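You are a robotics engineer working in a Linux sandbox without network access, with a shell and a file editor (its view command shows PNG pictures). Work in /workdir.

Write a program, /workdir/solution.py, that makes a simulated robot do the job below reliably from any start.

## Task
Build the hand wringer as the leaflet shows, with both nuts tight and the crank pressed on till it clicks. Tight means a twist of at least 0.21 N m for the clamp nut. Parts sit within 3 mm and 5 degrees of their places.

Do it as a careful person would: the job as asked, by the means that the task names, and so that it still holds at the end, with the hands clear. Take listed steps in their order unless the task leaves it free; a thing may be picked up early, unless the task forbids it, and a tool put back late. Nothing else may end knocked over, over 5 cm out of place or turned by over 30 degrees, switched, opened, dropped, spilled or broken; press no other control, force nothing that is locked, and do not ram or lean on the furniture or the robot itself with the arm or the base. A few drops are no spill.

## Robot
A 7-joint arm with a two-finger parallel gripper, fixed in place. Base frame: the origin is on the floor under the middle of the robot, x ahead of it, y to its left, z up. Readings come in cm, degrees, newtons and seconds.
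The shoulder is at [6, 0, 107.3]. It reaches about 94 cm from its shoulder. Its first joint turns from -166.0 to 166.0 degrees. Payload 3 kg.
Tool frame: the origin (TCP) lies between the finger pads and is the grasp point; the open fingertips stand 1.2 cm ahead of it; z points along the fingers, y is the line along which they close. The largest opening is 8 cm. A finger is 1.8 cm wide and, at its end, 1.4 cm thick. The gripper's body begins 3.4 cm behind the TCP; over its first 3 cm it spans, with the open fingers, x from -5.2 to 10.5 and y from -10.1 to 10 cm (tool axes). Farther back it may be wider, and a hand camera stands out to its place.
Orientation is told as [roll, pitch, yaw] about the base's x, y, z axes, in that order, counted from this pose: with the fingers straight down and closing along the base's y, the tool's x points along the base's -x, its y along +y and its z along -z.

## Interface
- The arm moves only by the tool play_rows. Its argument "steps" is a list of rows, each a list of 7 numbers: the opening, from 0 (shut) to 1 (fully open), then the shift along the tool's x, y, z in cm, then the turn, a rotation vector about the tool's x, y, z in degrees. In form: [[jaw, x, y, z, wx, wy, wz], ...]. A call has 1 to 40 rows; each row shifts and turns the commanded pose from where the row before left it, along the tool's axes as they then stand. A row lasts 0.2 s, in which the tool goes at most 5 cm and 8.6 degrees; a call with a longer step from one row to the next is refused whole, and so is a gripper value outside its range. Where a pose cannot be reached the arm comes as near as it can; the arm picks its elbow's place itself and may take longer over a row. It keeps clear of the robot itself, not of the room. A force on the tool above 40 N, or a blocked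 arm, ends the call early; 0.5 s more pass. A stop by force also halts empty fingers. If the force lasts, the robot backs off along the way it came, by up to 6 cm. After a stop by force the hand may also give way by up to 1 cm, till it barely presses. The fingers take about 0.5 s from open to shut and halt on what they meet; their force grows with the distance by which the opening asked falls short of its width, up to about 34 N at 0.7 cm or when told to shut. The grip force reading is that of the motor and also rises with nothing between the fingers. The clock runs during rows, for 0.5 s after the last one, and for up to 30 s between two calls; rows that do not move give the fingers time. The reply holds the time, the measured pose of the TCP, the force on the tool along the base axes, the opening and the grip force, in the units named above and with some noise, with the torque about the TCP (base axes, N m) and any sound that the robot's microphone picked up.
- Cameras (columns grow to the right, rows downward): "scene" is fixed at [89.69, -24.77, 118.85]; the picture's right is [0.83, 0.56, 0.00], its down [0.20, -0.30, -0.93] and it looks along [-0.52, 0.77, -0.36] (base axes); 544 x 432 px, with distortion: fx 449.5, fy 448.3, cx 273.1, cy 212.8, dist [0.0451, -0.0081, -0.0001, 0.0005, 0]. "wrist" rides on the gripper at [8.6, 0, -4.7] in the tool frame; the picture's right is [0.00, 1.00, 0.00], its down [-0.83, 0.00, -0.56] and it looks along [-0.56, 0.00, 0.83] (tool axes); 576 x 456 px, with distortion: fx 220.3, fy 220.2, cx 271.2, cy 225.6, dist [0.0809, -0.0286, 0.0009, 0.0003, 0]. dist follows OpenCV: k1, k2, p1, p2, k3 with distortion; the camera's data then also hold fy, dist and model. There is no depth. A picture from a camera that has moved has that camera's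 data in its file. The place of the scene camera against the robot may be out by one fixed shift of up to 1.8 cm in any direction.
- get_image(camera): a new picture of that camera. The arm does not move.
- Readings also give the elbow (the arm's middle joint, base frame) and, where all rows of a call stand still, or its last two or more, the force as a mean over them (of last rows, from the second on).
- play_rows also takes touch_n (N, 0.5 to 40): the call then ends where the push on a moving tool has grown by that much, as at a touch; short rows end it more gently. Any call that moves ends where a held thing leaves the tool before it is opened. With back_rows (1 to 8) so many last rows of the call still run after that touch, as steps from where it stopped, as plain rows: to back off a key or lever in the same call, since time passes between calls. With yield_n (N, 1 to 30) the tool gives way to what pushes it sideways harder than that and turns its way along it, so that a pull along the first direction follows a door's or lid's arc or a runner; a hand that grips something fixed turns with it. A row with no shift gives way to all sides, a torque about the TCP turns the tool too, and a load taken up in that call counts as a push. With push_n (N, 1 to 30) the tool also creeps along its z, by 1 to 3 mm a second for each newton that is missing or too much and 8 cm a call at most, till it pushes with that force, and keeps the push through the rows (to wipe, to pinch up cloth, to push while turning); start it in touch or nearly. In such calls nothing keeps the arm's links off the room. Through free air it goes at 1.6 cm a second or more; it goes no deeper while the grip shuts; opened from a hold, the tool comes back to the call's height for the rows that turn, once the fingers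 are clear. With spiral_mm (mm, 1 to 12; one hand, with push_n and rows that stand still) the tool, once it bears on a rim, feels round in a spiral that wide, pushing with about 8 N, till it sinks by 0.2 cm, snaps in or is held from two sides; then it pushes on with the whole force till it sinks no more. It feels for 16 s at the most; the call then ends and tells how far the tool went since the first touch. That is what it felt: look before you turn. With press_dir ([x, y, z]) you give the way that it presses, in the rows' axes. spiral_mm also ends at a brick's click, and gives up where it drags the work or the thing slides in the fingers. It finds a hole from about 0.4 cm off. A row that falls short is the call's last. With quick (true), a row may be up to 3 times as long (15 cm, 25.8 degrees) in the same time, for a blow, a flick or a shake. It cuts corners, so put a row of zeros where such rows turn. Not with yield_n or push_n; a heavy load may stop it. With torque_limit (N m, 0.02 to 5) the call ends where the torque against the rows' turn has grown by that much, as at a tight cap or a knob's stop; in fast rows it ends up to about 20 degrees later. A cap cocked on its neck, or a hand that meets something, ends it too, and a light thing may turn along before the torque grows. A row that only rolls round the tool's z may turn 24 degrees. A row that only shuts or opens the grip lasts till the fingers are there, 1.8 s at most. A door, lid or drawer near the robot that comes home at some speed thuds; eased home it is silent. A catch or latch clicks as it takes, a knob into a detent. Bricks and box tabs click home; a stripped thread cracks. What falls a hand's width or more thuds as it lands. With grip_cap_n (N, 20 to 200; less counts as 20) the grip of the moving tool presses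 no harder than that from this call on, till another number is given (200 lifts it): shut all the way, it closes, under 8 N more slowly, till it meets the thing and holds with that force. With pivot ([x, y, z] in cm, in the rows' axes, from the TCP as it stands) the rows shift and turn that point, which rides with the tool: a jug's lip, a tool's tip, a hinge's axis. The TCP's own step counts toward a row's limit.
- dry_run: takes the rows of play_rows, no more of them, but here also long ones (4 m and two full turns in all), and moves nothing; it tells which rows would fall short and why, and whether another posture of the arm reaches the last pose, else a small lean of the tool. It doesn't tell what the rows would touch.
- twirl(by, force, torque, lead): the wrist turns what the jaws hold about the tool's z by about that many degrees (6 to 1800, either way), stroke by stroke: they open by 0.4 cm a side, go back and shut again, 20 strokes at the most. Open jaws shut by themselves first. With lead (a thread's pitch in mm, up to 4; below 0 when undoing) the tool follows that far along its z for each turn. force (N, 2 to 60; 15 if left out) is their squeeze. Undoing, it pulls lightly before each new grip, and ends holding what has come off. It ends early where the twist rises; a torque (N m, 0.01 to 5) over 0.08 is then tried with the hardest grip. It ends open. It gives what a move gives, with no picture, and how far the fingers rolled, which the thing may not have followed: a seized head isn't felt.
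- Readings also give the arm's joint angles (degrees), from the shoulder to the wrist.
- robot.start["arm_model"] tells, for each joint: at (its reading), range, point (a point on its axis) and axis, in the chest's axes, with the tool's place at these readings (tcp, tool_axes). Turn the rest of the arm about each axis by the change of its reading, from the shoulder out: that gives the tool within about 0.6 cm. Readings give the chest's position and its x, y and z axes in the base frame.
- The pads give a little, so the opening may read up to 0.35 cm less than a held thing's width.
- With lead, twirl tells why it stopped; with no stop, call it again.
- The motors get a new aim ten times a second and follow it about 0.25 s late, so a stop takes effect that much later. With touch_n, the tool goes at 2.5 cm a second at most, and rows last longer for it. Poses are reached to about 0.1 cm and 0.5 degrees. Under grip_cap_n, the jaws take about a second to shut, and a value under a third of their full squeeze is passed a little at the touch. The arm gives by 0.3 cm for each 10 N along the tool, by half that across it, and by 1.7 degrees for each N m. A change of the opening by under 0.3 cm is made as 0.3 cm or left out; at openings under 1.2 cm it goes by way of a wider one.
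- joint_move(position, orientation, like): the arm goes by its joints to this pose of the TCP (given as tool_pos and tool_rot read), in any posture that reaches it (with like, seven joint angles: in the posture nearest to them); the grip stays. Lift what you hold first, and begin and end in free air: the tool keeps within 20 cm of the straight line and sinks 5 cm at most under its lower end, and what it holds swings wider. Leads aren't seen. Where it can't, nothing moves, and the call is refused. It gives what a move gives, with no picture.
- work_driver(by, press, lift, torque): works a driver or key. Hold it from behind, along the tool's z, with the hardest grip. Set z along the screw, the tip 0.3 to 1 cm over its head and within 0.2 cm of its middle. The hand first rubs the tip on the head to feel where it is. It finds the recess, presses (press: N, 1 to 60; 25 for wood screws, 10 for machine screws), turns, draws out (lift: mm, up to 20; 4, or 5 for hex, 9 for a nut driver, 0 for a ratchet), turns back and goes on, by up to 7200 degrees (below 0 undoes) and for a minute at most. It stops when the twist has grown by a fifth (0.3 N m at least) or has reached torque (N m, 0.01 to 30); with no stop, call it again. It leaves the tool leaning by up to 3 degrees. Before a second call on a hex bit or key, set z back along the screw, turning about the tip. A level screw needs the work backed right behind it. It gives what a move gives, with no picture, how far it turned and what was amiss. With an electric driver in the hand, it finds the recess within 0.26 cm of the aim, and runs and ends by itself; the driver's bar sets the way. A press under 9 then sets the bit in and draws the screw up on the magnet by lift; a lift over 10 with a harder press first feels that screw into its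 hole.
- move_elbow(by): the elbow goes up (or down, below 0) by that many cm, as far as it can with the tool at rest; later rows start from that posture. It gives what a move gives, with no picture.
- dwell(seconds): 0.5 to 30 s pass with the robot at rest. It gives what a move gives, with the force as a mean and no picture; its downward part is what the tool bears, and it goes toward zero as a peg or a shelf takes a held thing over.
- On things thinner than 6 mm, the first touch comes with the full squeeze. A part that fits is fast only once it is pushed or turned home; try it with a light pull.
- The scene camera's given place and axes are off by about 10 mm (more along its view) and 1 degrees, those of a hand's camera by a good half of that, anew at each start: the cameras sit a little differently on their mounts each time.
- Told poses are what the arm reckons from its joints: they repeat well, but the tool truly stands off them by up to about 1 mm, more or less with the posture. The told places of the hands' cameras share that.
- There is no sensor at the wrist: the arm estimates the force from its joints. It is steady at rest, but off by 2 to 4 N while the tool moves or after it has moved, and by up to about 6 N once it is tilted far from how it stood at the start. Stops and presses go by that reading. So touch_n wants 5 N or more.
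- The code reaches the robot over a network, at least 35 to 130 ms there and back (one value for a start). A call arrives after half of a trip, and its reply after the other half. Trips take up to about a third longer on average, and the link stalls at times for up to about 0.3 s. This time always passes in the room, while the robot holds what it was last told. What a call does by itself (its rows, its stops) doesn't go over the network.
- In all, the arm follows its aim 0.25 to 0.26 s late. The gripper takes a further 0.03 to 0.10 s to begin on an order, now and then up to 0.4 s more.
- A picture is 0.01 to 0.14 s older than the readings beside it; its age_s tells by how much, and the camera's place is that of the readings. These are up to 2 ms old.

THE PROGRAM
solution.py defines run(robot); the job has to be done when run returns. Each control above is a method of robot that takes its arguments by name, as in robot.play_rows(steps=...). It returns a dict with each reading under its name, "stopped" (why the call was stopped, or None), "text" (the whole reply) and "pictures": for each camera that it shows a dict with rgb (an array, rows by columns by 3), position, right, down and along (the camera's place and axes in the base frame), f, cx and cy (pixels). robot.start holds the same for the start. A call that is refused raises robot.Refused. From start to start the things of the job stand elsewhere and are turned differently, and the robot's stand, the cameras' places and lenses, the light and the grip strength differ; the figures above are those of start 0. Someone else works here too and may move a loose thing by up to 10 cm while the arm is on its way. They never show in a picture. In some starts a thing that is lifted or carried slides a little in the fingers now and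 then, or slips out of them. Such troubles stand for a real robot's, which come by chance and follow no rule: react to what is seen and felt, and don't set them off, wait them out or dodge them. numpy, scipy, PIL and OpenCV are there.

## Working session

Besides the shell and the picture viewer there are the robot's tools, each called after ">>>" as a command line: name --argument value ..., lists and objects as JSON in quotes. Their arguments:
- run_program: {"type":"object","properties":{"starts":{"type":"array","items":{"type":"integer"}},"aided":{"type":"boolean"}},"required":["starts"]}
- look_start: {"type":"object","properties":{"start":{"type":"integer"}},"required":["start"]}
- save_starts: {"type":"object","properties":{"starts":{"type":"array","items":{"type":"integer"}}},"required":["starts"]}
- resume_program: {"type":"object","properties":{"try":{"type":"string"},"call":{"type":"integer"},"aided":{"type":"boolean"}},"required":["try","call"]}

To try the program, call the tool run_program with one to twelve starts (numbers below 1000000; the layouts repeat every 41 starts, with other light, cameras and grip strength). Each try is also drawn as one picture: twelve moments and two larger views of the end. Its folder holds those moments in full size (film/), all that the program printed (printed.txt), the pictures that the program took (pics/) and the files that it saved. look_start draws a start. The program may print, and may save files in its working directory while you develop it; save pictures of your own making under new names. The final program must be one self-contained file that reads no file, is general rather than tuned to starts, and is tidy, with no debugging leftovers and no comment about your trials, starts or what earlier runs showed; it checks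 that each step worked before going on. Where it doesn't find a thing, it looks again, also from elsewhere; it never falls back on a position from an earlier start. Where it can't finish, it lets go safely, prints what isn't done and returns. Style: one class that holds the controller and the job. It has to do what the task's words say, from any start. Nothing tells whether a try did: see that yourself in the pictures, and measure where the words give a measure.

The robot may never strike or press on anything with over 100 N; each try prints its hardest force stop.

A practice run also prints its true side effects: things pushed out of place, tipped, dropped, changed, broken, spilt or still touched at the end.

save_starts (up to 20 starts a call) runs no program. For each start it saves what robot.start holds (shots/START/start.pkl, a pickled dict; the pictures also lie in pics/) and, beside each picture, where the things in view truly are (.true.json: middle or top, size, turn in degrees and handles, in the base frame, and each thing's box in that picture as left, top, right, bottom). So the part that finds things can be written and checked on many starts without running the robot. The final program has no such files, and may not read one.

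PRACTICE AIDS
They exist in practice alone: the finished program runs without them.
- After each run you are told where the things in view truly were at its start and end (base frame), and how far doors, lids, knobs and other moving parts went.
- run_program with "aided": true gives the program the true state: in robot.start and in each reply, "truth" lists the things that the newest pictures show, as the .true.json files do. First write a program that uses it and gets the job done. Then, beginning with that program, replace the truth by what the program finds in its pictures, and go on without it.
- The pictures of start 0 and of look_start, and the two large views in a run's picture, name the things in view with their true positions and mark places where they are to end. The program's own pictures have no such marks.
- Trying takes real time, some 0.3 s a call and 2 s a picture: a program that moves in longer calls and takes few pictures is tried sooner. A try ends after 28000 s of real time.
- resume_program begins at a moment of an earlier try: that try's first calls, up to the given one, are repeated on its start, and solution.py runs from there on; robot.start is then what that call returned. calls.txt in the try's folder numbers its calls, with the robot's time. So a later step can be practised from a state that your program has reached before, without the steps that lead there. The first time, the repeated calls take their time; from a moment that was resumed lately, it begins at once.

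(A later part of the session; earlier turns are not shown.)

```bash
cd /workdir; cat src/p6*.py; cat src/e_job.py src/dev.py mk.sh
```

```text
    # ------------------------------------------------------------ handling a part

    def lower(self, goal):
        """Goes down to the goal, minding for anything in the way."""
        for force in (6, 8):
            if not self.feel(goal, 0.5, force) or apart(self.tool, goal)[0] < 0.35:
                return
        raise RuntimeError("something is in the way")

    def back_off(self):
        if self.way_back is not None:
            self.line(self.way_back)
            self.way_back = None

    def let_go(self, opening):
        self.held.pose, self.held = self.tool @ self.in_hand, None
        self.set_jaw(opening)
        self.back_off()

    def take(self, part, grip):
        """Looks at the part from close by, grips it and lifts it."""
        self.jaw, views = grip.jaw, []
        if SIZES[part.name] > 9:
            across = min((bearing(k * part.pose[:3, 1]) for k in SIDES),
                         key=lambda way: abs(wrap(way - bearing(part.pose[:3, 3] - self.shoulder) - 20)))
            views = [view for view in [self.look_from_above(part.pose[:3, 3], across, 75, 24)] if view]
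        self.travel(shift(*HOVER) @ grip.tool, grip.joints, grip.tool)
        view, others = self.look(), self.solids_besides(part)
        self.notice_changes(view)
        T, quality = self.settle(part.name, part.pose, [view], others, 0.3)
        clear = quality > KINDS[part.name].close and apart(T, part.pose)[0] < 0.8
        if not (part.seen and (clear or part.inspected)):
            part.seen = False
            raise RuntimeError("the part is not where it lay")
        if not clear:
            T = part.pose
        elif views:
            T = self.settle(part.name, T, views + [view], others, 0.3)[0]
        tool, part.pose = T @ inverse(part.pose) @ grip.tool, T
        distance, angle = apart(tool, grip.tool)
        if distance > 0.45 or angle > 6:
            raise RuntimeError("the part lies otherwise than planned for")
        self.way_back = shift(*HOVER) @ tool
        self.line(shift(z=4) @ tool, 1.0)
        self.lower(tool)
        self.set_jaw(0)
        if abs(self.width + 0.08 - grip.width) > 0.3:
            self.set_jaw(grip.jaw)
            part.seen = False
            raise RuntimeError("the grip missed")
        self.held, self.in_hand, part.inspected = part, grip.in_hand, False
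        self.back_off()
        self.check_hold()

    def check_hold(self):
        """Sees how the part sits between the fingers now."""
        if self.width < 0.25:
            raise RuntimeError("the part slipped out")
        view = self.look()
        T = view.tool @ self.in_hand
        slid, turned = (self.fit(placed(T, SHAPES[self.held.name]), view.tool, [view], (0.3, 0.06, 0.3, *angles),
                                 (14, 9, 5, 3), self.solids_besides(self.held))
                        for angles in ((0.3, 0.3, 0.3), (1, 4, 0.5)))
        motion, quality = turned if turned[1] > slid[1] + 0.15 else slid
        distance, angle = apart(motion @ T, T)
        if quality > 0.45 and max(distance, angle / 20) > KINDS[self.held.name].slid:
            self.in_hand = inverse(view.tool) @ motion @ T

    def carry(self, plan, width):
        """Brings the held part to where `plan` wants it, planning anew if it slides."""
        for _ in range(3):
            self.map_room()
            put = plan(self.in_hand, width)
            if not put:
                break
            self.travel(put.before, put.joints, put.release)
            self.check_hold()
            regrip = put.in_hand @ inverse(self.in_hand)
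            distance, angle = apart(regrip, np.eye(4))
            if distance < 0.35 and angle < 4:
                put.before, put.release = put.before @ regrip, put.release @ regrip
                return put
        raise RuntimeError("the part sits badly in the fingers")

    def set_down(self, plan, width):
        """Puts the held part on the table."""
        put = self.carry(plan, width)
        self.way_back = put.before
        self.line(shift(z=1.5) @ put.release, 1.0)
        self.feel(shift(z=0.03) @ put.release, 0.2, 6)
        part = self.held
        self.let_go(width + 1)
        part.pose = put.goal

    def insert(self, put, way):
        """Slides the held part toward its seat. Where it meets a rim, it tries next to where it got deepest."""
        kind = KINDS[self.held.name]
        across = np.array([np.cross(self.frame[:3, 1], way), self.frame[:3, 1]])
        deeper = 0.25 if kind.entered < 0.5 else 0
        untried, tried = list(SEARCH), []

        def short():
            return (put.goal - self.tool @ self.in_hand)[:3, 3] @ way

        def doubt(offset):
            best = min((left for _, left in tried), default=0)
            return np.linalg.norm(offset) + sum(min(0.3, np.linalg.norm(offset - other)) * max(-1, 1 - 16 * (left - best))
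                                                for other, left in tried)

        self.line(put.before, 0.5)
        while untried:
            offset = untried.pop(np.argmin([doubt(offset) for offset in untried]))
            goal = shift(*(offset @ across + deeper * way)) @ put.release
            self.line(shift(*(way * ((self.aim - goal)[:3, 3] @ way))) @ goal, 0.3)
            for force in (6, 10, 15):
                if not self.feel(goal, 0.15, force) or short() < kind.entered:
                    return
                if short() > kind.mouth - 0.35:
                    break
            tried.append((offset, short()))
            self.line(shift(*(-0.4 * way)) @ self.aim, 0.3)
        raise RuntimeError("the part does not go in")

    def seat(self, plan, width, side):
        """Brings the held part to its place and makes it fast there."""
        part, put = self.held, self.carry(plan, width)
        self.way_back, self.clicked = put.before, False
        way = unit((put.release - put.before)[:3, 3])
        self.insert(put, way)
        if part.name == "nut":
            self.tighten(put.goal)
        elif part.name == "crank":
            self.press_home(put.release, way)
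        self.let_go(width + 0.8)
        if not self.confirm(part, put.goal, side):
            raise RuntimeError("the part is not in its place")

    def tighten(self, seat):
        """Spins the nut down till the twist stops it, and tries that once more. If it jams early, it comes off."""
        stops, turned = 0, 0
        for by in (360, 1080, 1080, 360, 360, 360, 360, 360):
            self.sync(self.robot.twirl(by=120 if stops else by, force=15, torque=TIGHT, lead=PITCH))
            stops += "rose to the torque" in self.reply["text"]
            turned += by
            upright = spin(z=bearing(self.tool[:3, 1]) - 90) @ pose(axes=DOWN)
            self.jaw, self.way_back = self.width, shift(*seat[:3, 3] + (0, 0, 5)) @ upright
            self.line(shift(*seat[:3, 3] + (0, 0, 0.85)) @ upright, 0.3)
            if stops == 2 or stops and turned < 2000:
                break
        if not stops or turned < 2000:
            self.unscrew()
            raise RuntimeError("the nut does not get tight")

    def unscrew(self):
        for _ in range(2):
            if self.width > 3.4:
                self.sync(self.robot.twirl(by=-1440, force=30, lead=-PITCH))
        self.jaw = 0 if self.width < 3.4 else self.width
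        if self.jaw:
            self.held.seen, self.held = False, None

    def press_home(self, release, way):
        """Pushes the crank on, harder each time, till it clicks."""
        for force in (8, 14, 20, 26, 32):
            if self.clicked:
                break
            self.feel(shift(*(2 * way)) @ release, 0.1, force)
        self.line(blend(self.tool, release, 0.5), 0.2)
        if not self.clicked:
            raise RuntimeError("the crank does not click")

    def confirm(self, part, seat, side):
        """Checks, from one side after another if need be, whether the part sits in its seat."""
        spot, solids = apply(inverse(self.frame), seat[:3, 3]), placed(seat, SHAPES[part.name])
        part.pose, part.loose, part.seen = seat, False, True
        for view in chain([self.look()], self.views_round((spot, k * 55 * side, 62, 24) for k in (1, -1, 0))):
            alike = painted(view, solids, self.solids_besides(part))
            if len(alike) > 60 and alike.mean() > KINDS[part.name].alike:
                return True
        part.loose, part.seen = True, False
        return False

    def recover(self):
        """Gets the hand free and empty after something went wrong."""
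        if self.held and self.width < 0.25:
            self.held.pose, self.held.seen, self.held = self.tool, False, None
        self.back_off()
        if self.held:
            part, width = self.held, self.width + 0.08
            self.check_hold()
            twin = max(KINDS[part.name].twins, key=lambda way: (self.tool @ self.in_hand @ way)[2, 2])
            self.in_hand = self.in_hand @ twin
            plans = self.ways_down(part)
            self.set_down(lambda *hold: next(filter(None, (plan(*hold) for plan in plans)), None), width)
            part.seen = False

    # ------------------------------------------------------------ the job

    def persist(self, name, action, tries=16):
        """Repeats the action till it tells that it is through, clearing up after each failure."""
        troubles, failed = [], False
        for _ in range(tries):
            try:
                if failed:
                    self.recover()
                failed = False
                self.search([t for t in self.things if not t.seen and (t.name == name or id(t) not in self.missing)])
                self.missing = [id(t) for t in self.things if not t.seen]
                if action():
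                    return
            except (RuntimeError, self.robot.Refused) as trouble:
                print(f"{name}: {trouble}")
                failed = True
                troubles.append(str(trouble))
                if troubles[-5:].count(troubles[-1]) == 5:
                    break
        raise RuntimeError(f"gave up on the {name}")

    def move_aside(self, part):
        """Carries the part to an open spot; tells whether there was a way to."""
        grip = self.plan_move(part, self.grips(part)) or self.plan_move(part, self.rough_grips(part))
        if grip:
            part.moves += 1
            self.take(part, grip)
            self.set_down(grip.plan, grip.width)
            self.awkward = [t for t in self.awkward if t is not part]
        return bool(grip)

    def look_ahead(self):
        """Notes the parts that the growing wringer would put out of the hand's reach."""
        real, self.things = self.things, [copy(t) for t in self.things]
        for name, side in STEPS:
            part, original = next((t, r) for t, r in zip(self.things, real) if t.name == name and t.loose)
            if part.seen and not (self.plan_fitting(part, side) or self.plan_move(part, self.grips(part))):
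                self.awkward.append(original)
            part.pose, part.loose, part.seen = self.seat_of(name, side), False, True
        self.things = real

    def try_step(self, name, side):
        """Fits one part, or else moves something that has to be moved first; tells whether it is fitted."""
        if any(self.move_aside(part) for part in self.awkward if part.loose and part.seen):
            return False
        lost = [t for t in self.things if t.name == name and not t.seen and name not in ("nut", "crank")]
        if lost and self.confirm(lost[0], self.seat_of(name, side), side):
            return True
        loose = sorted((t for t in self.things if t.loose and t.seen), key=lambda t: t.moves)
        parts = [t for t in loose if t.name == name]
        for part in parts:
            grip = self.plan_fitting(part, side)
            if grip:
                self.take(part, grip)
                self.seat(grip.plan, grip.width, side)
                return True
        near = [t for t in loose if t.name != name and not t.moves and any(apart(t.pose, p.pose)[0] < 14 for p in parts)]
        if not any(self.move_aside(part) for part in parts + near):
            for part in parts:
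                part.seen = False
            raise RuntimeError("no way to take it" if parts else "not found")
        return False

    def hang_crank(self):
        """Nudges the crank's handle round till it hangs down, as in the leaflet."""
        crank = next(t for t in self.things if t.name == "crank")
        side = np.sign(crank.pose[:3, 1] @ self.frame[:3, 1])
        angles = np.radians(np.arange(0, 91, 5))
        tips = [(5.6, DRIVE_Z + 5)] + [(5.6 * np.cos(a) + 2.44 * np.sin(a), DRIVE_Z - 5.6 * np.sin(a) + 2.4 * np.cos(a))
                                       for a in angles] + [(3.6, 3), (4.5, 9)]
        self.jaw = 0
        for tilt in (25, 32, 18):
            path = [self.frame @ shift(17.6, side * y, z) @ spin(y=tilt) @ spin(z=180) @ pose(axes=DOWN) for y, z in tips]
            self.map_room(without=crank)
            reached = self.reach(path[0], 0, (0, 0, 1))
            if reached and self.trace(reached[0], path, 0) is not None:
                self.travel(path[0], reached[0])
                self.way_back = path[0]
                stopped = self.play(self.paced(path, 0.4), touch_n=12)
                if stopped:
                    raise RuntimeError(stopped)
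                self.way_back = None
                crank.pose = self.seat_of("crank", 1) @ spin(x=-90)
                break
        return True

    def stand_back(self):
        self.back_off()
        self.map_room()
        way = self.way_up(self.joints, self.aim, self.width, self.load(), 0.2)
        if way:
            self.go(way[0])

    def build(self):
        todo = list(STEPS)
        try:
            self.take_stock()
            self.look_ahead()
            while todo:
                self.persist(todo[0][0], partial(self.try_step, *todo[0]))
                todo.pop(0)
            self.persist("crank's last turn", self.hang_crank, 2)
            print("The wringer is built.")
        except (RuntimeError, self.robot.Refused) as trouble:
            print(f"Stopped: {trouble}. Not fitted: {', '.join(name for name, _ in todo) or 'nothing'}.")
        for step in (self.recover, self.stand_back):
            with suppress(RuntimeError, self.robot.Refused):
                step()

import os, json, traceback, sys
class Dev(WringerJob):
    """logs estimates beside the truth; never feeds the truth to the job"""
    def say(s,*a): print('[%d %.0f]'%(s.robot.n,s.reply['clock']),*a)
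    def true(s,name,p):
        ts=[t for t in (s.robot.pics[-1]['truth'] or []) if NAMES.get(t['name'])==name]
        return min(ts,key=lambda t:np.linalg.norm(np.array(t['centre'])-p),default=None)
    def err(s,name,T,axes=None):
        t=s.true(name,T[:3,3])
        if not t: return '-'
        c=T@shift(*{'pressure block':(0,0,.5),'drive roller':(.9,0,0),'crank':(3.35,2.8,0)}.get(name,(0,0,0)))
        A=s.frame if axes is None else axes
        return '%s tilt%s'%(((np.array(t['centre'])-c[:3,3])@A[:3,:3]).round(2),t['tilt'])
    def look(s,camera='wrist'):
        s.robot.tag=[f.name for f in traceback.extract_stack()[-5:-1]]
        v=super().look(camera)
        s.robot.pics[-1].update(things=[copy(t) for t in s.things],held=s.held and s.held.name,in_hand=s.in_hand)
        return v
    def fit(s,solids,anchor,views,sigma,reaches,others=()):
        m,q=super().fit(solids,anchor,views,sigma,reaches,others)
        st=[f.name for f in traceback.extract_stack()[-4:-1]]
        if st[-1] in ('check_hold','seat','confirm') or st[-2:]==['take','settle']:
            s.say('  fit',st[-1],len(views),six(inverse(anchor)@m@anchor).round(2),'q%.2f'%q)
        return m,q
    def take(s,part,grip):
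        s.say('take',part.name,apply(inverse(s.frame),part.pose[:3,3]).round(1),'lean %.0f w %.1f jaw %.1f q3 %.0f'%(lean(grip.tool),grip.width,grip.jaw,grip.joints[2]),grip.plan.func.__name__,'cpu %.0f'%time.process_time())
        super().take(part,grip)
    def check_hold(s):
        super().check_hold(); s.say('  hold w',s.width,'truth-est (tool)',s.err(s.held.name,s.tool@s.in_hand,s.tool))
    def feel(s,goal,speed=0.3,force=6):
        t=super().feel(goal,speed,force)
        if t: s.say('  touch',force,'at',apply(inverse(s.frame),(s.tool@s.in_hand if s.held else s.tool)[:3,3]).round(2),'F',(np.array(s.reply['ft_force'])@s.frame[:3,:3]).round(1))
        return t
    def confirm(s,part,seat,side):
        global painted
        keep=painted
        def painted(*a):
            r=keep(*a); s.say('  painted',len(r),'%.2f'%(r.mean() if len(r) else -1)); return r
        try: return super().confirm(part,seat,side)
        finally: painted=keep; s.say('  seated truth-seat',s.err(part.name,part.pose))
    def inspect(s,part,T):
        s.say('inspect',part.name,apply(inverse(s.frame),T[:3,3]).round(1),'tilt %.0f'%np.degrees(np.arccos(T[2,2])))
        super().inspect(part,T)
        s.say('   ->',part.seen,apply(inverse(s.frame),part.pose[:3,3]).round(2),'tilt %.0f'%np.degrees(np.arccos(np.clip(part.pose[2,2],-1,1))),'truth-est',s.err(part.name,part.pose))
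    def pose_at(s,name,middle,views):
        T=super().pose_at(name,middle,views)
        s.robot.pics[-1]['inspect']=(name,middle,len(views),T)
        s.say('   pose_at views',len(views)); return T
    def take_stock(s):
        super().take_stock(); s.say('frame',six(s.frame),'mount',six(s.mount),'unseen',[t.name for t in s.things if not t.seen])
    def look_ahead(s):
        super().look_ahead(); s.say('awkward',[t.name for t in s.awkward],'cpu %.0f'%time.process_time())
    def persist(s,what,action,tries=16):
        s.states[s.robot.n+s.base]=pickle.dumps({k:getattr(s,k) for k in ('things','frame','mount','table','table_tone','ground','jaw','awkward','inspections','missing')})
        s.say('STEP',what,'call',s.robot.n+s.base)
        super().persist(what,action,tries)
def run(robot):
    global STEPS
    r=Logged(robot); j=Dev(r); j.states={}; j.base=0
    if robot.start['clock']>1:
        name,call=open('/workdir/resume.txt').read().split(); j.base=int(call)
        j.__dict__.update(pickle.loads(pickle.load(open('/workdir/runs/%s/log.pkl'%name,'rb'))['states'][int(call)]))
        STEPS=STEPS[sum(t.name in KINDS and not t.loose for t in j.things):]
        j.take_stock=j.look_ahead=lambda:None
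    out=sys.stdout; sys.stdout=f=open('log.txt','w',buffering=1)
    try: j.build()
    except Exception: traceback.print_exc(file=f)
    finally:
        sys.stdout=out; f.close()
        for p in r.pics:
            for q in p['pictures'].values(): q['png']=cv2.imencode('.png',q.pop('rgb'))[1]
        save(r,j,robot,states=j.states)
        L=[l[:110] for l in open('log.txt').read().split('\n') if l and not l.startswith(('[','  #'))]
        print('\n'.join(L[-5:]))

import pickle, time
class Logged:
    def __init__(s, robot):
        s._r=robot; s.start=robot.start; s.Refused=robot.Refused; s.pics=[]; s.n=0; s.last=robot.start; s.verbose=False; s.tag=''
    def __getattr__(s,name):
        f=getattr(s._r,name)
        def call(**kw):
            r=f(**kw); s.n+=1
            if name=='get_image':
                s.pics.append(dict(n=s.n,cam=kw['camera'],pictures={k:dict(v) for k,v in r['pictures'].items()},width=s.last['width'],truth=r.get('truth'),name=s.tag))
            elif 'tool_pos' in r:
                s.last=r
                extra=[l for l in r['text'].split('\n') if not l.startswith(('hardest press','stops so far')) and l.split(':')[0] not in ('clock','tool_pos','tool_rot','ft_force','wrist_torque','width','grip_force','joint angles','elbow','mean force','chest position','chest axes',"joints allow a turn about the tool's z of")]
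                extra=[l for l in extra if 'as much as was asked' not in l]
                if s.verbose or extra:
                    print('  #%d %s'%(s.n,name),{k:(len(v) if k=='steps' else v) for k,v in kw.items()},'t',r['clock'],'p',r['tool_pos'],r['tool_rot'],'F',r['ft_force'],'M',r['wrist_torque'],'w',r['width'],r['grip_force'],'q',[round(q) for q in r['joint angles']],*extra,r.get('heard',''))
            return r
        return call
def six(T): return np.r_[T[:3,3],turn_of(T)].round(3)
np.set_printoptions(suppress=True,linewidth=160)
#!/bin/bash
cd /workdir/src; cat p*.py dev.py "$@" > ../solution.py; cat p*.py > ../core.py; python3 -m py_compile ../solution.py
```

```bash
cd /workdir; sed -n 45,110p runs/035_start23/log.txt | cut -c1-330
```

```text
[101 247] STEP pressure block call 101
[101 247] take pressure block [5.2 7.6 0.9] lean 35 w 3.0 jaw 3.7 q3 -0 plan_setting_down cpu 26
[103 256]   fit settle 1 [ 0.   -0.05 -0.   -0.   -0.   -0.68] q0.76
[105 260]   touch 6 at [5.34 7.88 1.92] F [-1.   0.   0.8]
[108 263]   hold w 2.93 truth-est (tool) [-0.15  0.01  0.13] tilt0
[110 271]   hold w 2.93 truth-est (tool) [-0.19  0.    0.11] tilt0
[114 278] take pressure block [-26.   -6.    0.9] lean 0 w 1.9 jaw 3.9 q3 0 plan_seating cpu 27
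[116 282]   fit settle 1 [-0.06 -0.02  0.    0.    0.   -0.1 ] q0.91
[121 290]   hold w 1.83 truth-est (tool) [-0.02 -0.04 -0.01] tilt0
  #122 play_rows {'steps': 18} t 292.0 p [23.31, 52.91, 91.68] [0.1, 0.1, 45.0] F [-2.0, -1.0, 1.3] M [0.16, -0.23, -0.16] w 0.0 26.7 q [84, 14, -12, 125, 5, 41, 24] heard: thud stopped in row 6: the held thing left the tool; the commanded pose is now the measured one thud
pressure block: stopped in row 6: the held thing left the tool; the commanded pose is now the measured one
[126 299] inspect pressure block [-19.2  -2.1   1.5] tilt 90
[133 321]    pose_at views 3
[133 321]    -> True [-19.07  -2.02   1.49] tilt 90 truth-est [-0.62  0.47  0.01] tilt90
[133 321] take pressure block [-19.1  -2.    1.5] lean 7 w 1.9 jaw 3.9 q3 0 plan_setting_down cpu 38
[135 337]   fit settle 1 [ 0.03  0.01  0.    0.   -0.   -2.56] q0.64
[140 344]   hold w 1.91 truth-est (tool) [-0.6  -0.03 -0.07] tilt91
[142 351]   hold w 1.91 truth-est (tool) [-0.85  0.09 -0.07] tilt91
[144 354]   touch 6 at [-26.    -6.03   2.56] F [-2.2 -3.5  1.9]
[146 358] take pressure block [-26.   -6.    1.5] lean 42 w 1.9 jaw 3.9 q3 -2 plan_seating cpu 39
[148 366]   fit settle 1 [ 0.05  0.28 -0.    0.    0.    0.64] q0.24
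pressure block: the part is not where it lay
[154 380] inspect pressure block [-26.1  -4.1   0.9] tilt 0
[160 394]    pose_at views 3
[160 394]    -> True [-26.09  -4.27   1.61] tilt 140 truth-est [-0.06  0.05 -0.03] tilt138
[160 394] take pressure block [-26.1  -4.3   1.6] lean 0 w 1.9 jaw 3.9 q3 0 plan_setting_down cpu 45
[162 402]   fit settle 1 [ 0.02 -0.08  0.    0.    0.    0.56] q0.89
[167 409]   hold w 1.83 truth-est (tool) [-0.1  -0.01 -0.02] tilt138
  #168 play_rows {'steps': 26} t 411.4 p [24.28, 54.02, 82.69] [9.0, 6.3, 99.9] F [-2.0, 1.5, 0.8] M [0.12, -0.29, -0.14] w 0.0 27.8 q [72, 29, -2, 114, 8, 46, -35] stopped in row 9: the held thing left the tool; the commanded pose is now the measured one 
pressure block: stopped in row 9: the held thing left the tool; the commanded pose is now the measured one
[172 420] inspect pressure block [-37.   -0.1   0.9] tilt 90
[178 436]    pose_at views 3
[178 436]    -> True [-36.89   0.19   0.86] tilt 91 truth-est [-0.07 -0.06  0.05] tilt90
[178 436] take pressure block [-36.9   0.2   0.9] lean 28 w 3.0 jaw 5.0 q3 -32 plan_setting_down cpu 55
[180 447]   fit settle 1 [-0.06 -0.04 -0.    0.    0.   -0.08] q0.92
pressure block: the grip missed
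[189 463] inspect pressure block [-32.5  -7.3   0.9] tilt 90
[195 478]    pose_at views 3
[195 478]    -> True [-32.49  -7.31   0.9 ] tilt 90 truth-est [-0.06 -0.09 -0.01] tilt90
[195 478] take pressure block [-32.5  -7.3   0.9] lean 0 w 3.0 jaw 5.0 q3 0 plan_setting_down cpu 60
[197 483]   fit settle 1 [-0.04 -0.02 -0.   -0.    0.   -0.49] q0.90
[202 490]   hold w 2.9 truth-est (tool) [ 0.14  0.05 -0.07] tilt90
[204 495]   hold w 2.9 truth-est (tool) [ 0.09  0.04 -0.  ] tilt39
[208 503] take pressure block [-26.   -6.    1.1] lean 0 w 3.0 jaw 5.0 q3 0 plan_setting_down cpu 61
[210 506]   fit settle 1 [ 0.32  0.02 -0.   -0.   -0.   -0.39] q0.92
  #213 play_rows {'steps': 3} t 511.5 p [23.66, 53.02, 75.66] [0.1, 0.2, 134.5] F [-3.2, -0.1, 1.3] M [-0.03, -0.33, -0.06] w 2.96 36.8 q [80, 35, -7, 122, 10, 23, -70] stopped in row 1: the force on the tool passed its limit at 40 N (the readings are from after the stop); the commanded pose is now the measured one 
[215 513]   hold w 2.93 truth-est (tool) [-0.1   0.05  0.07] tilt39
[217 516]   hold w 2.93 truth-est (tool) [-0.12  0.05  0.12] tilt0
[221 523] take pressure block [-26.   -6.    0.9] lean 0 w 1.9 jaw 3.9 q3 0 plan_seating cpu 62
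[223 527]   fit settle 1 [ 0.12  0.02  0.   -0.    0.    0.36] q0.91
[228 534]   hold w 1.8 truth-est (tool) [-0.16  0.05  0.07] tilt0
[230 539]   hold w 1.8 truth-est (tool) [-0.18 -0.01  0.01] tilt0
[233 546]   touch 6 at [-10.98  -0.03  18.07] F [-0.9 -2.5  2. ]
[236 550]   touch 6 at [-10.92  -0.07  17.97] F [-1.9 -1.8  1.4]
[242 559]   painted 257 0.89
[242 559]   seated truth-seat [-0.09 -0.03  0.1 ] tilt3
[242 559] STEP spring call 242
[242 559] take spring [ 20.4 -14.    1.2] lean 0 w 1.5 jaw 3.5 q3 0 plan_seating cpu 63
[246 568]   fit settle 1 [-0.02 -0.2  -0.    0.   -0.   -0.  ] q0.61
[251 576]   hold w 1.45 truth-est (tool) [-0.23  0.06 -0.14] tilt1
[253 583]   hold w 1.45 truth-est (tool) [-0.28  0.02 -0.04] tilt1
[256 590]   touch 6 at [11.02 -0.06 18.37] F [-1.5 -1.9  1.3]
[259 594]   touch 6 at [11.09 -0.15 18.39] F [-1.5 -1.3  2.2]
[265 604]   painted 175 0.97
[265 604]   seated truth-seat [-0.02 -0.06 -0.  ] tilt2
[265 604] STEP spring call 265
```

```bash
cd /workdir; ls runs | wc -l; grep -l "not where it lay" runs/*/log.txt runs/*/printed.txt 2>/dev/null
```

```text
70
runs/028_start2/log.txt
runs/028_start5/log.txt
runs/030_start14/log.txt
runs/032_start2/log.txt
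runs/032_start8/log.txt
runs/033_start12/log.txt
runs/033_start5/log.txt
runs/035_start23/log.txt
runs/030_start14/printed.txt
runs/035_start23/printed.txt
```

```bash
cd /workdir; cat ed.py; cat src/e_drop.py src/x_lib.py src/x_truth.py; cat kin.py | head -90; awk 'length>120{print FILENAME": "FNR": "length}' src/p*.py; python3 -m pyflakes core.py 2>&1 | head
```

```text
def sub(f,a,b):
    f='/workdir/src/'+f; s=open(f).read(); assert s.count(a)==1,(f,s.count(a),a); open(f,'w').write(s.replace(a,b))
def between(f,a,b,new):
    f='/workdir/src/'+f; s=open(f).read(); i=s.index(a); k=s.index(b,i) if b else len(s); open(f,'w').write(s[:i]+new+s[k:])

# dev only: drops the carried part at random, to exercise the recovery
class Dropper(Dev):
    def carry(s,plan,width):
        if not hasattr(s,'dropped'): s.dropped={}; s.rr=np.random.default_rng(int(s.frame[0,3]*1000))
        k=id(s.held); n=s.dropped.get(k,0)
        s.drop_now=n<1 and s.held.name in DROP and plan.func.__name__=='plan_seating' if hasattr(plan,'func') else False
        if s.drop_now: s.dropped[k]=n+1
        try: return super().carry(plan,width)
        finally: s.drop_now=False
    def go(s,*paths,speed=2.4):
        if getattr(s,'drop_now',False) and s.held:
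            rows=[T for path in paths for T in s.paced(path,speed)]
            k=int(s.rr.integers(len(rows)//3,len(rows)-2)); s.drop_now=False
            s.say('DROPPING',s.held.name,'at',apply(inverse(s.frame),rows[k][:3,3]).round(1))
            s.play(rows[:k]); s.jaw=s.width+1.5; s.play([s.aim]*4); s.set_jaw(0)
            raise RuntimeError('dev drop')
        super().go(*paths,speed=speed)
    def tighten(s,seat):
        if FAST: s.sync(s.robot.twirl(by=360, force=15, torque=TIGHT, lead=PITCH)); s.jaw=s.width; s.way_back=shift(z=4)@s.aim
        else: super().tighten(seat)
Dev=Dropper
DROP=('bronze block','pressure block','spring','nut','crank','beam','top roller','drive roller'); FAST=True

def vert(p,yaw):
    return pose(p,turn((0,0,yaw))@DOWN)
def hop(j,goal,h=74+30,speed=1.5):
    up=j.aim.copy(); up[2,3]=max(h,up[2,3])
    j.line(up,3)
    g=goal.copy(); g[2,3]=max(h,g[2,3])
    j.play(j.paced(j.swing(j.aim,g),3))
    return j.line(goal,speed)
def save(r,j,robot,**k):
    pickle.dump(dict(pics=r.pics,start={k:v for k,v in robot.start.items()},frame=j.frame,mount=j.mount,tone=j.table_tone,**k),open('log.pkl','wb'))

NAMES={'bronze block':'bronze block','pressure block':'pressure block','pressure spring':'spring','clamp nut':'nut','wringer beam':'beam','wringer crank':'crank','drive roller':'drive roller','top roller':'top roller','roller rest':'rest','wringer leaflet':'leaflet'}
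def truth_thing(t,frame):
    n=NAMES[t['name']]; c=np.array(t['centre'],float); T=pose(c)@spin(z=t['yaw'])
    if n=='pressure block': T=T@shift(z=-0.5)
    if n=='leaflet': T=T@shift(0,-9.65,-13.25)
    if n=='rest': T=T@shift(z=-0.7)
    if 'roller' in n:
        T=T@spin(z=90)
        if T[:3,0]@frame[:3,0]<0: T=T@spin(z=180)
        if n=='drive roller': T=T@shift(x=-0.9)
    if n=='crank': T=T@spin(z=-90)@shift(-3.22,-2.8,0)
    return SimpleNamespace(name=n,pose=T,loose=n in KINDS,seen=True,inspected=False,moves=0)
"""offline kinematic rehearsal: true layout, no pictures, no contact"""
import os; os.environ['OMP_NUM_THREADS']=os.environ['OPENBLAS_NUM_THREADS']='1'
from sv import *
import time,traceback
cv2.setNumThreads(1)
exec(open('src/x_truth.py').read())
D=pickle.load(open('layouts.pkl','rb'))
class Bot:
    class Refused(Exception): pass
    def __init__(s,S): s.start=S
    def reply(s,T,q,**k):
        return {'tool_pos':T[:3,3],'tool_rot':Rotation.from_matrix(T[:3,:3]@DOWN).as_euler('xyz',degrees=True),'width':s.job.width,'joint angles':q,'stopped':None,'text':'rose to the torque',**k}
    def joint_move(s,position,orientation,like):
        T=pose(position,Rotation.from_euler('xyz',orientation,degrees=True).as_matrix()@DOWN); s.job.jm+=1
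        q=s.job.follow(like,T,0)
        if q is None: raise s.Refused('joint_move')
        g=min(s.job.arm_gap(x,s.job.width,s.job.load()) for x in np.linspace(s.job.joints,q,12))
        if g<2.9: s.job.note('!jmgap%.1f'%g)
        return s.reply(T,q)
    def twirl(s,by,**k):
        T=s.job.tool; q=s.job.joints
        for a in np.linspace(0,np.random.uniform(-60,60),6):
            q2=s.job.follow(q,T@spin(z=a))
            if q2 is not None: q,T2=q2,T@spin(z=a)
        s.turned=0 if by==360 and getattr(s,'turned',0)>2000 else getattr(s,'turned',0); s.turned+=by
        return s.reply(T2,q,text='rose to the torque' if s.turned>2000 else '')
class Kin(WringerJob):
    def __init__(s,n,verbose=False):
        S,F,m=D[n]; b=Bot(S); b.job=s; super().__init__(b); s.n=n; s.F=F; s.m=m; s.jm=0; s.ev=[]; s.v=verbose; s.gripw=None; s.rows=0
    def note(s,x):
        s.ev.append(x)
        if s.v: print(x,flush=True)
    def xy(s,T): return '(%.0f,%.0f)r%.0f'%(*apply(inverse(s.frame),T[:3,3])[:2],s.polar(T)[1])
    def play(s,poses,**k):
        for T in poses:
            q=s.follow(s.joints,T,0); s.rows+=1
            if q is None:
                s.note('!SHORT@'+traceback.extract_stack()[-3].name); return 'the arm fell short'
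            s.joints,s.tool,s.aim=q,T,T
        s.width=s.jaw if s.jaw>0 or s.gripw is None else s.gripw-.08
        s.clicked=True
    def look(s,camera='wrist'): return True
    def settle(s,name,T,*a): return T,1
    def notice_changes(s,v): return False
    def check_hold(s): pass
    def search(s,lost): pass
    def confirm(s,part,seat,side):
        part.pose,part.loose=seat,False
        spot=apply(inverse(s.frame),part.pose[:3,3])
        if part.name in('bronze block',): next(s.views_round([(spot,h,62,24) for h in (55*side,-55*side,0)]))
        return True
    def take(s,part,grip):
        s.gripw=grip.width
        s.note('%s%s%s'%(part.name[:3],'' if lean(grip.tool)<20 and abs(grip.joints[2])<20 else '[l%.0f e%.0f]'%(lean(grip.tool),grip.joints[2]),'' if grip.plan.func.__name__=='plan_seating' else '>'+s.xy(part.pose)))
        if grip.span>grip.width: s.note('ROUGH%.1f'%grip.cost)
        super().take(part,grip)
    def hang_crank(s):
        c=next(t for t in s.things if t.name=='crank'); T=c.pose; super().hang_crank()
        if c.pose is T: s.note('!nohang')
        return True
    def take_stock(s):
        s.line(s.raised(s.aim,s.table+36,0),3); s.frame=F=s.F
        s.look_from_above(F[:3,3],bearing(F[:3,3]-s.shoulder),68,44)
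        k=len(list(s.views_round(SURVEY)))
        if k<5: s.note('!views%d'%k)
        s.things=[thing('frame',F)]+[truth_thing(t,F) for t in s.m]; have=[t.name for t in s.things]
        if 'rest' not in have:
            a,b=(t for t in s.things if t.name.endswith('roller'))
            s.things.append(thing('rest',pose((*(a.pose+b.pose)[:2,3]/2,74),a.pose[:3,:3])))
        if 'leaflet' not in have:
            ys=[(apply(inverse(F)@t.pose,SKINS[t.name])) for t in s.things if t.loose]; P=np.vstack(ys); P=P[abs(P[:,0])<22]
            s.things.append(thing('leaflet',F@shift(0,max(17.5,P[:,1].max()+2.5))))
        s.map_room(); P=s.cloud.data[1:]; s.ground=cv2.convexHull(P[P[:,2]<76.5,:2].astype(np.float32))
    def persist(s,what,action,tries=10):
        def act():
            try: return action()
            except (RuntimeError,s.robot.Refused) as e:
                st=[f.name for f in traceback.extract_tb(e.__traceback__)]
                s.note('!%s@%s'%(str(e).replace(' ','_'),st[-2] if st[-1] in('travel','line','go') else st[-1]))
                if 'no way to take' in str(e):
                    s.note(' '.join(s.xy(t.pose) for t in s.things if t.name==what and t.loose))
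                    pickle.dump({k:v for k,v in s.__dict__.items() if k!='robot'},open('/tmp/stuck%d.pkl'%s.n,'wb'))
                    raise KeyboardInterrupt
                if s.ev.count(s.ev[-1])>2: raise KeyboardInterrupt
                raise
        super().persist(what,act,6)
def one(n,verbose=False):
    import io,contextlib
    np.random.seed(n); t=time.process_time(); j=Kin(n,verbose); f=io.StringIO()
    try:
src/p4_seeing.py: 275: 130
src/p4_seeing.py: 288: 127
src/p5_grasps.py: 154: 122
src/p6_job.py: 108: 122
src/p6_job.py: 255: 121
src/p6_job.py: 271: 122
python3.13: No module named pyflakes
```

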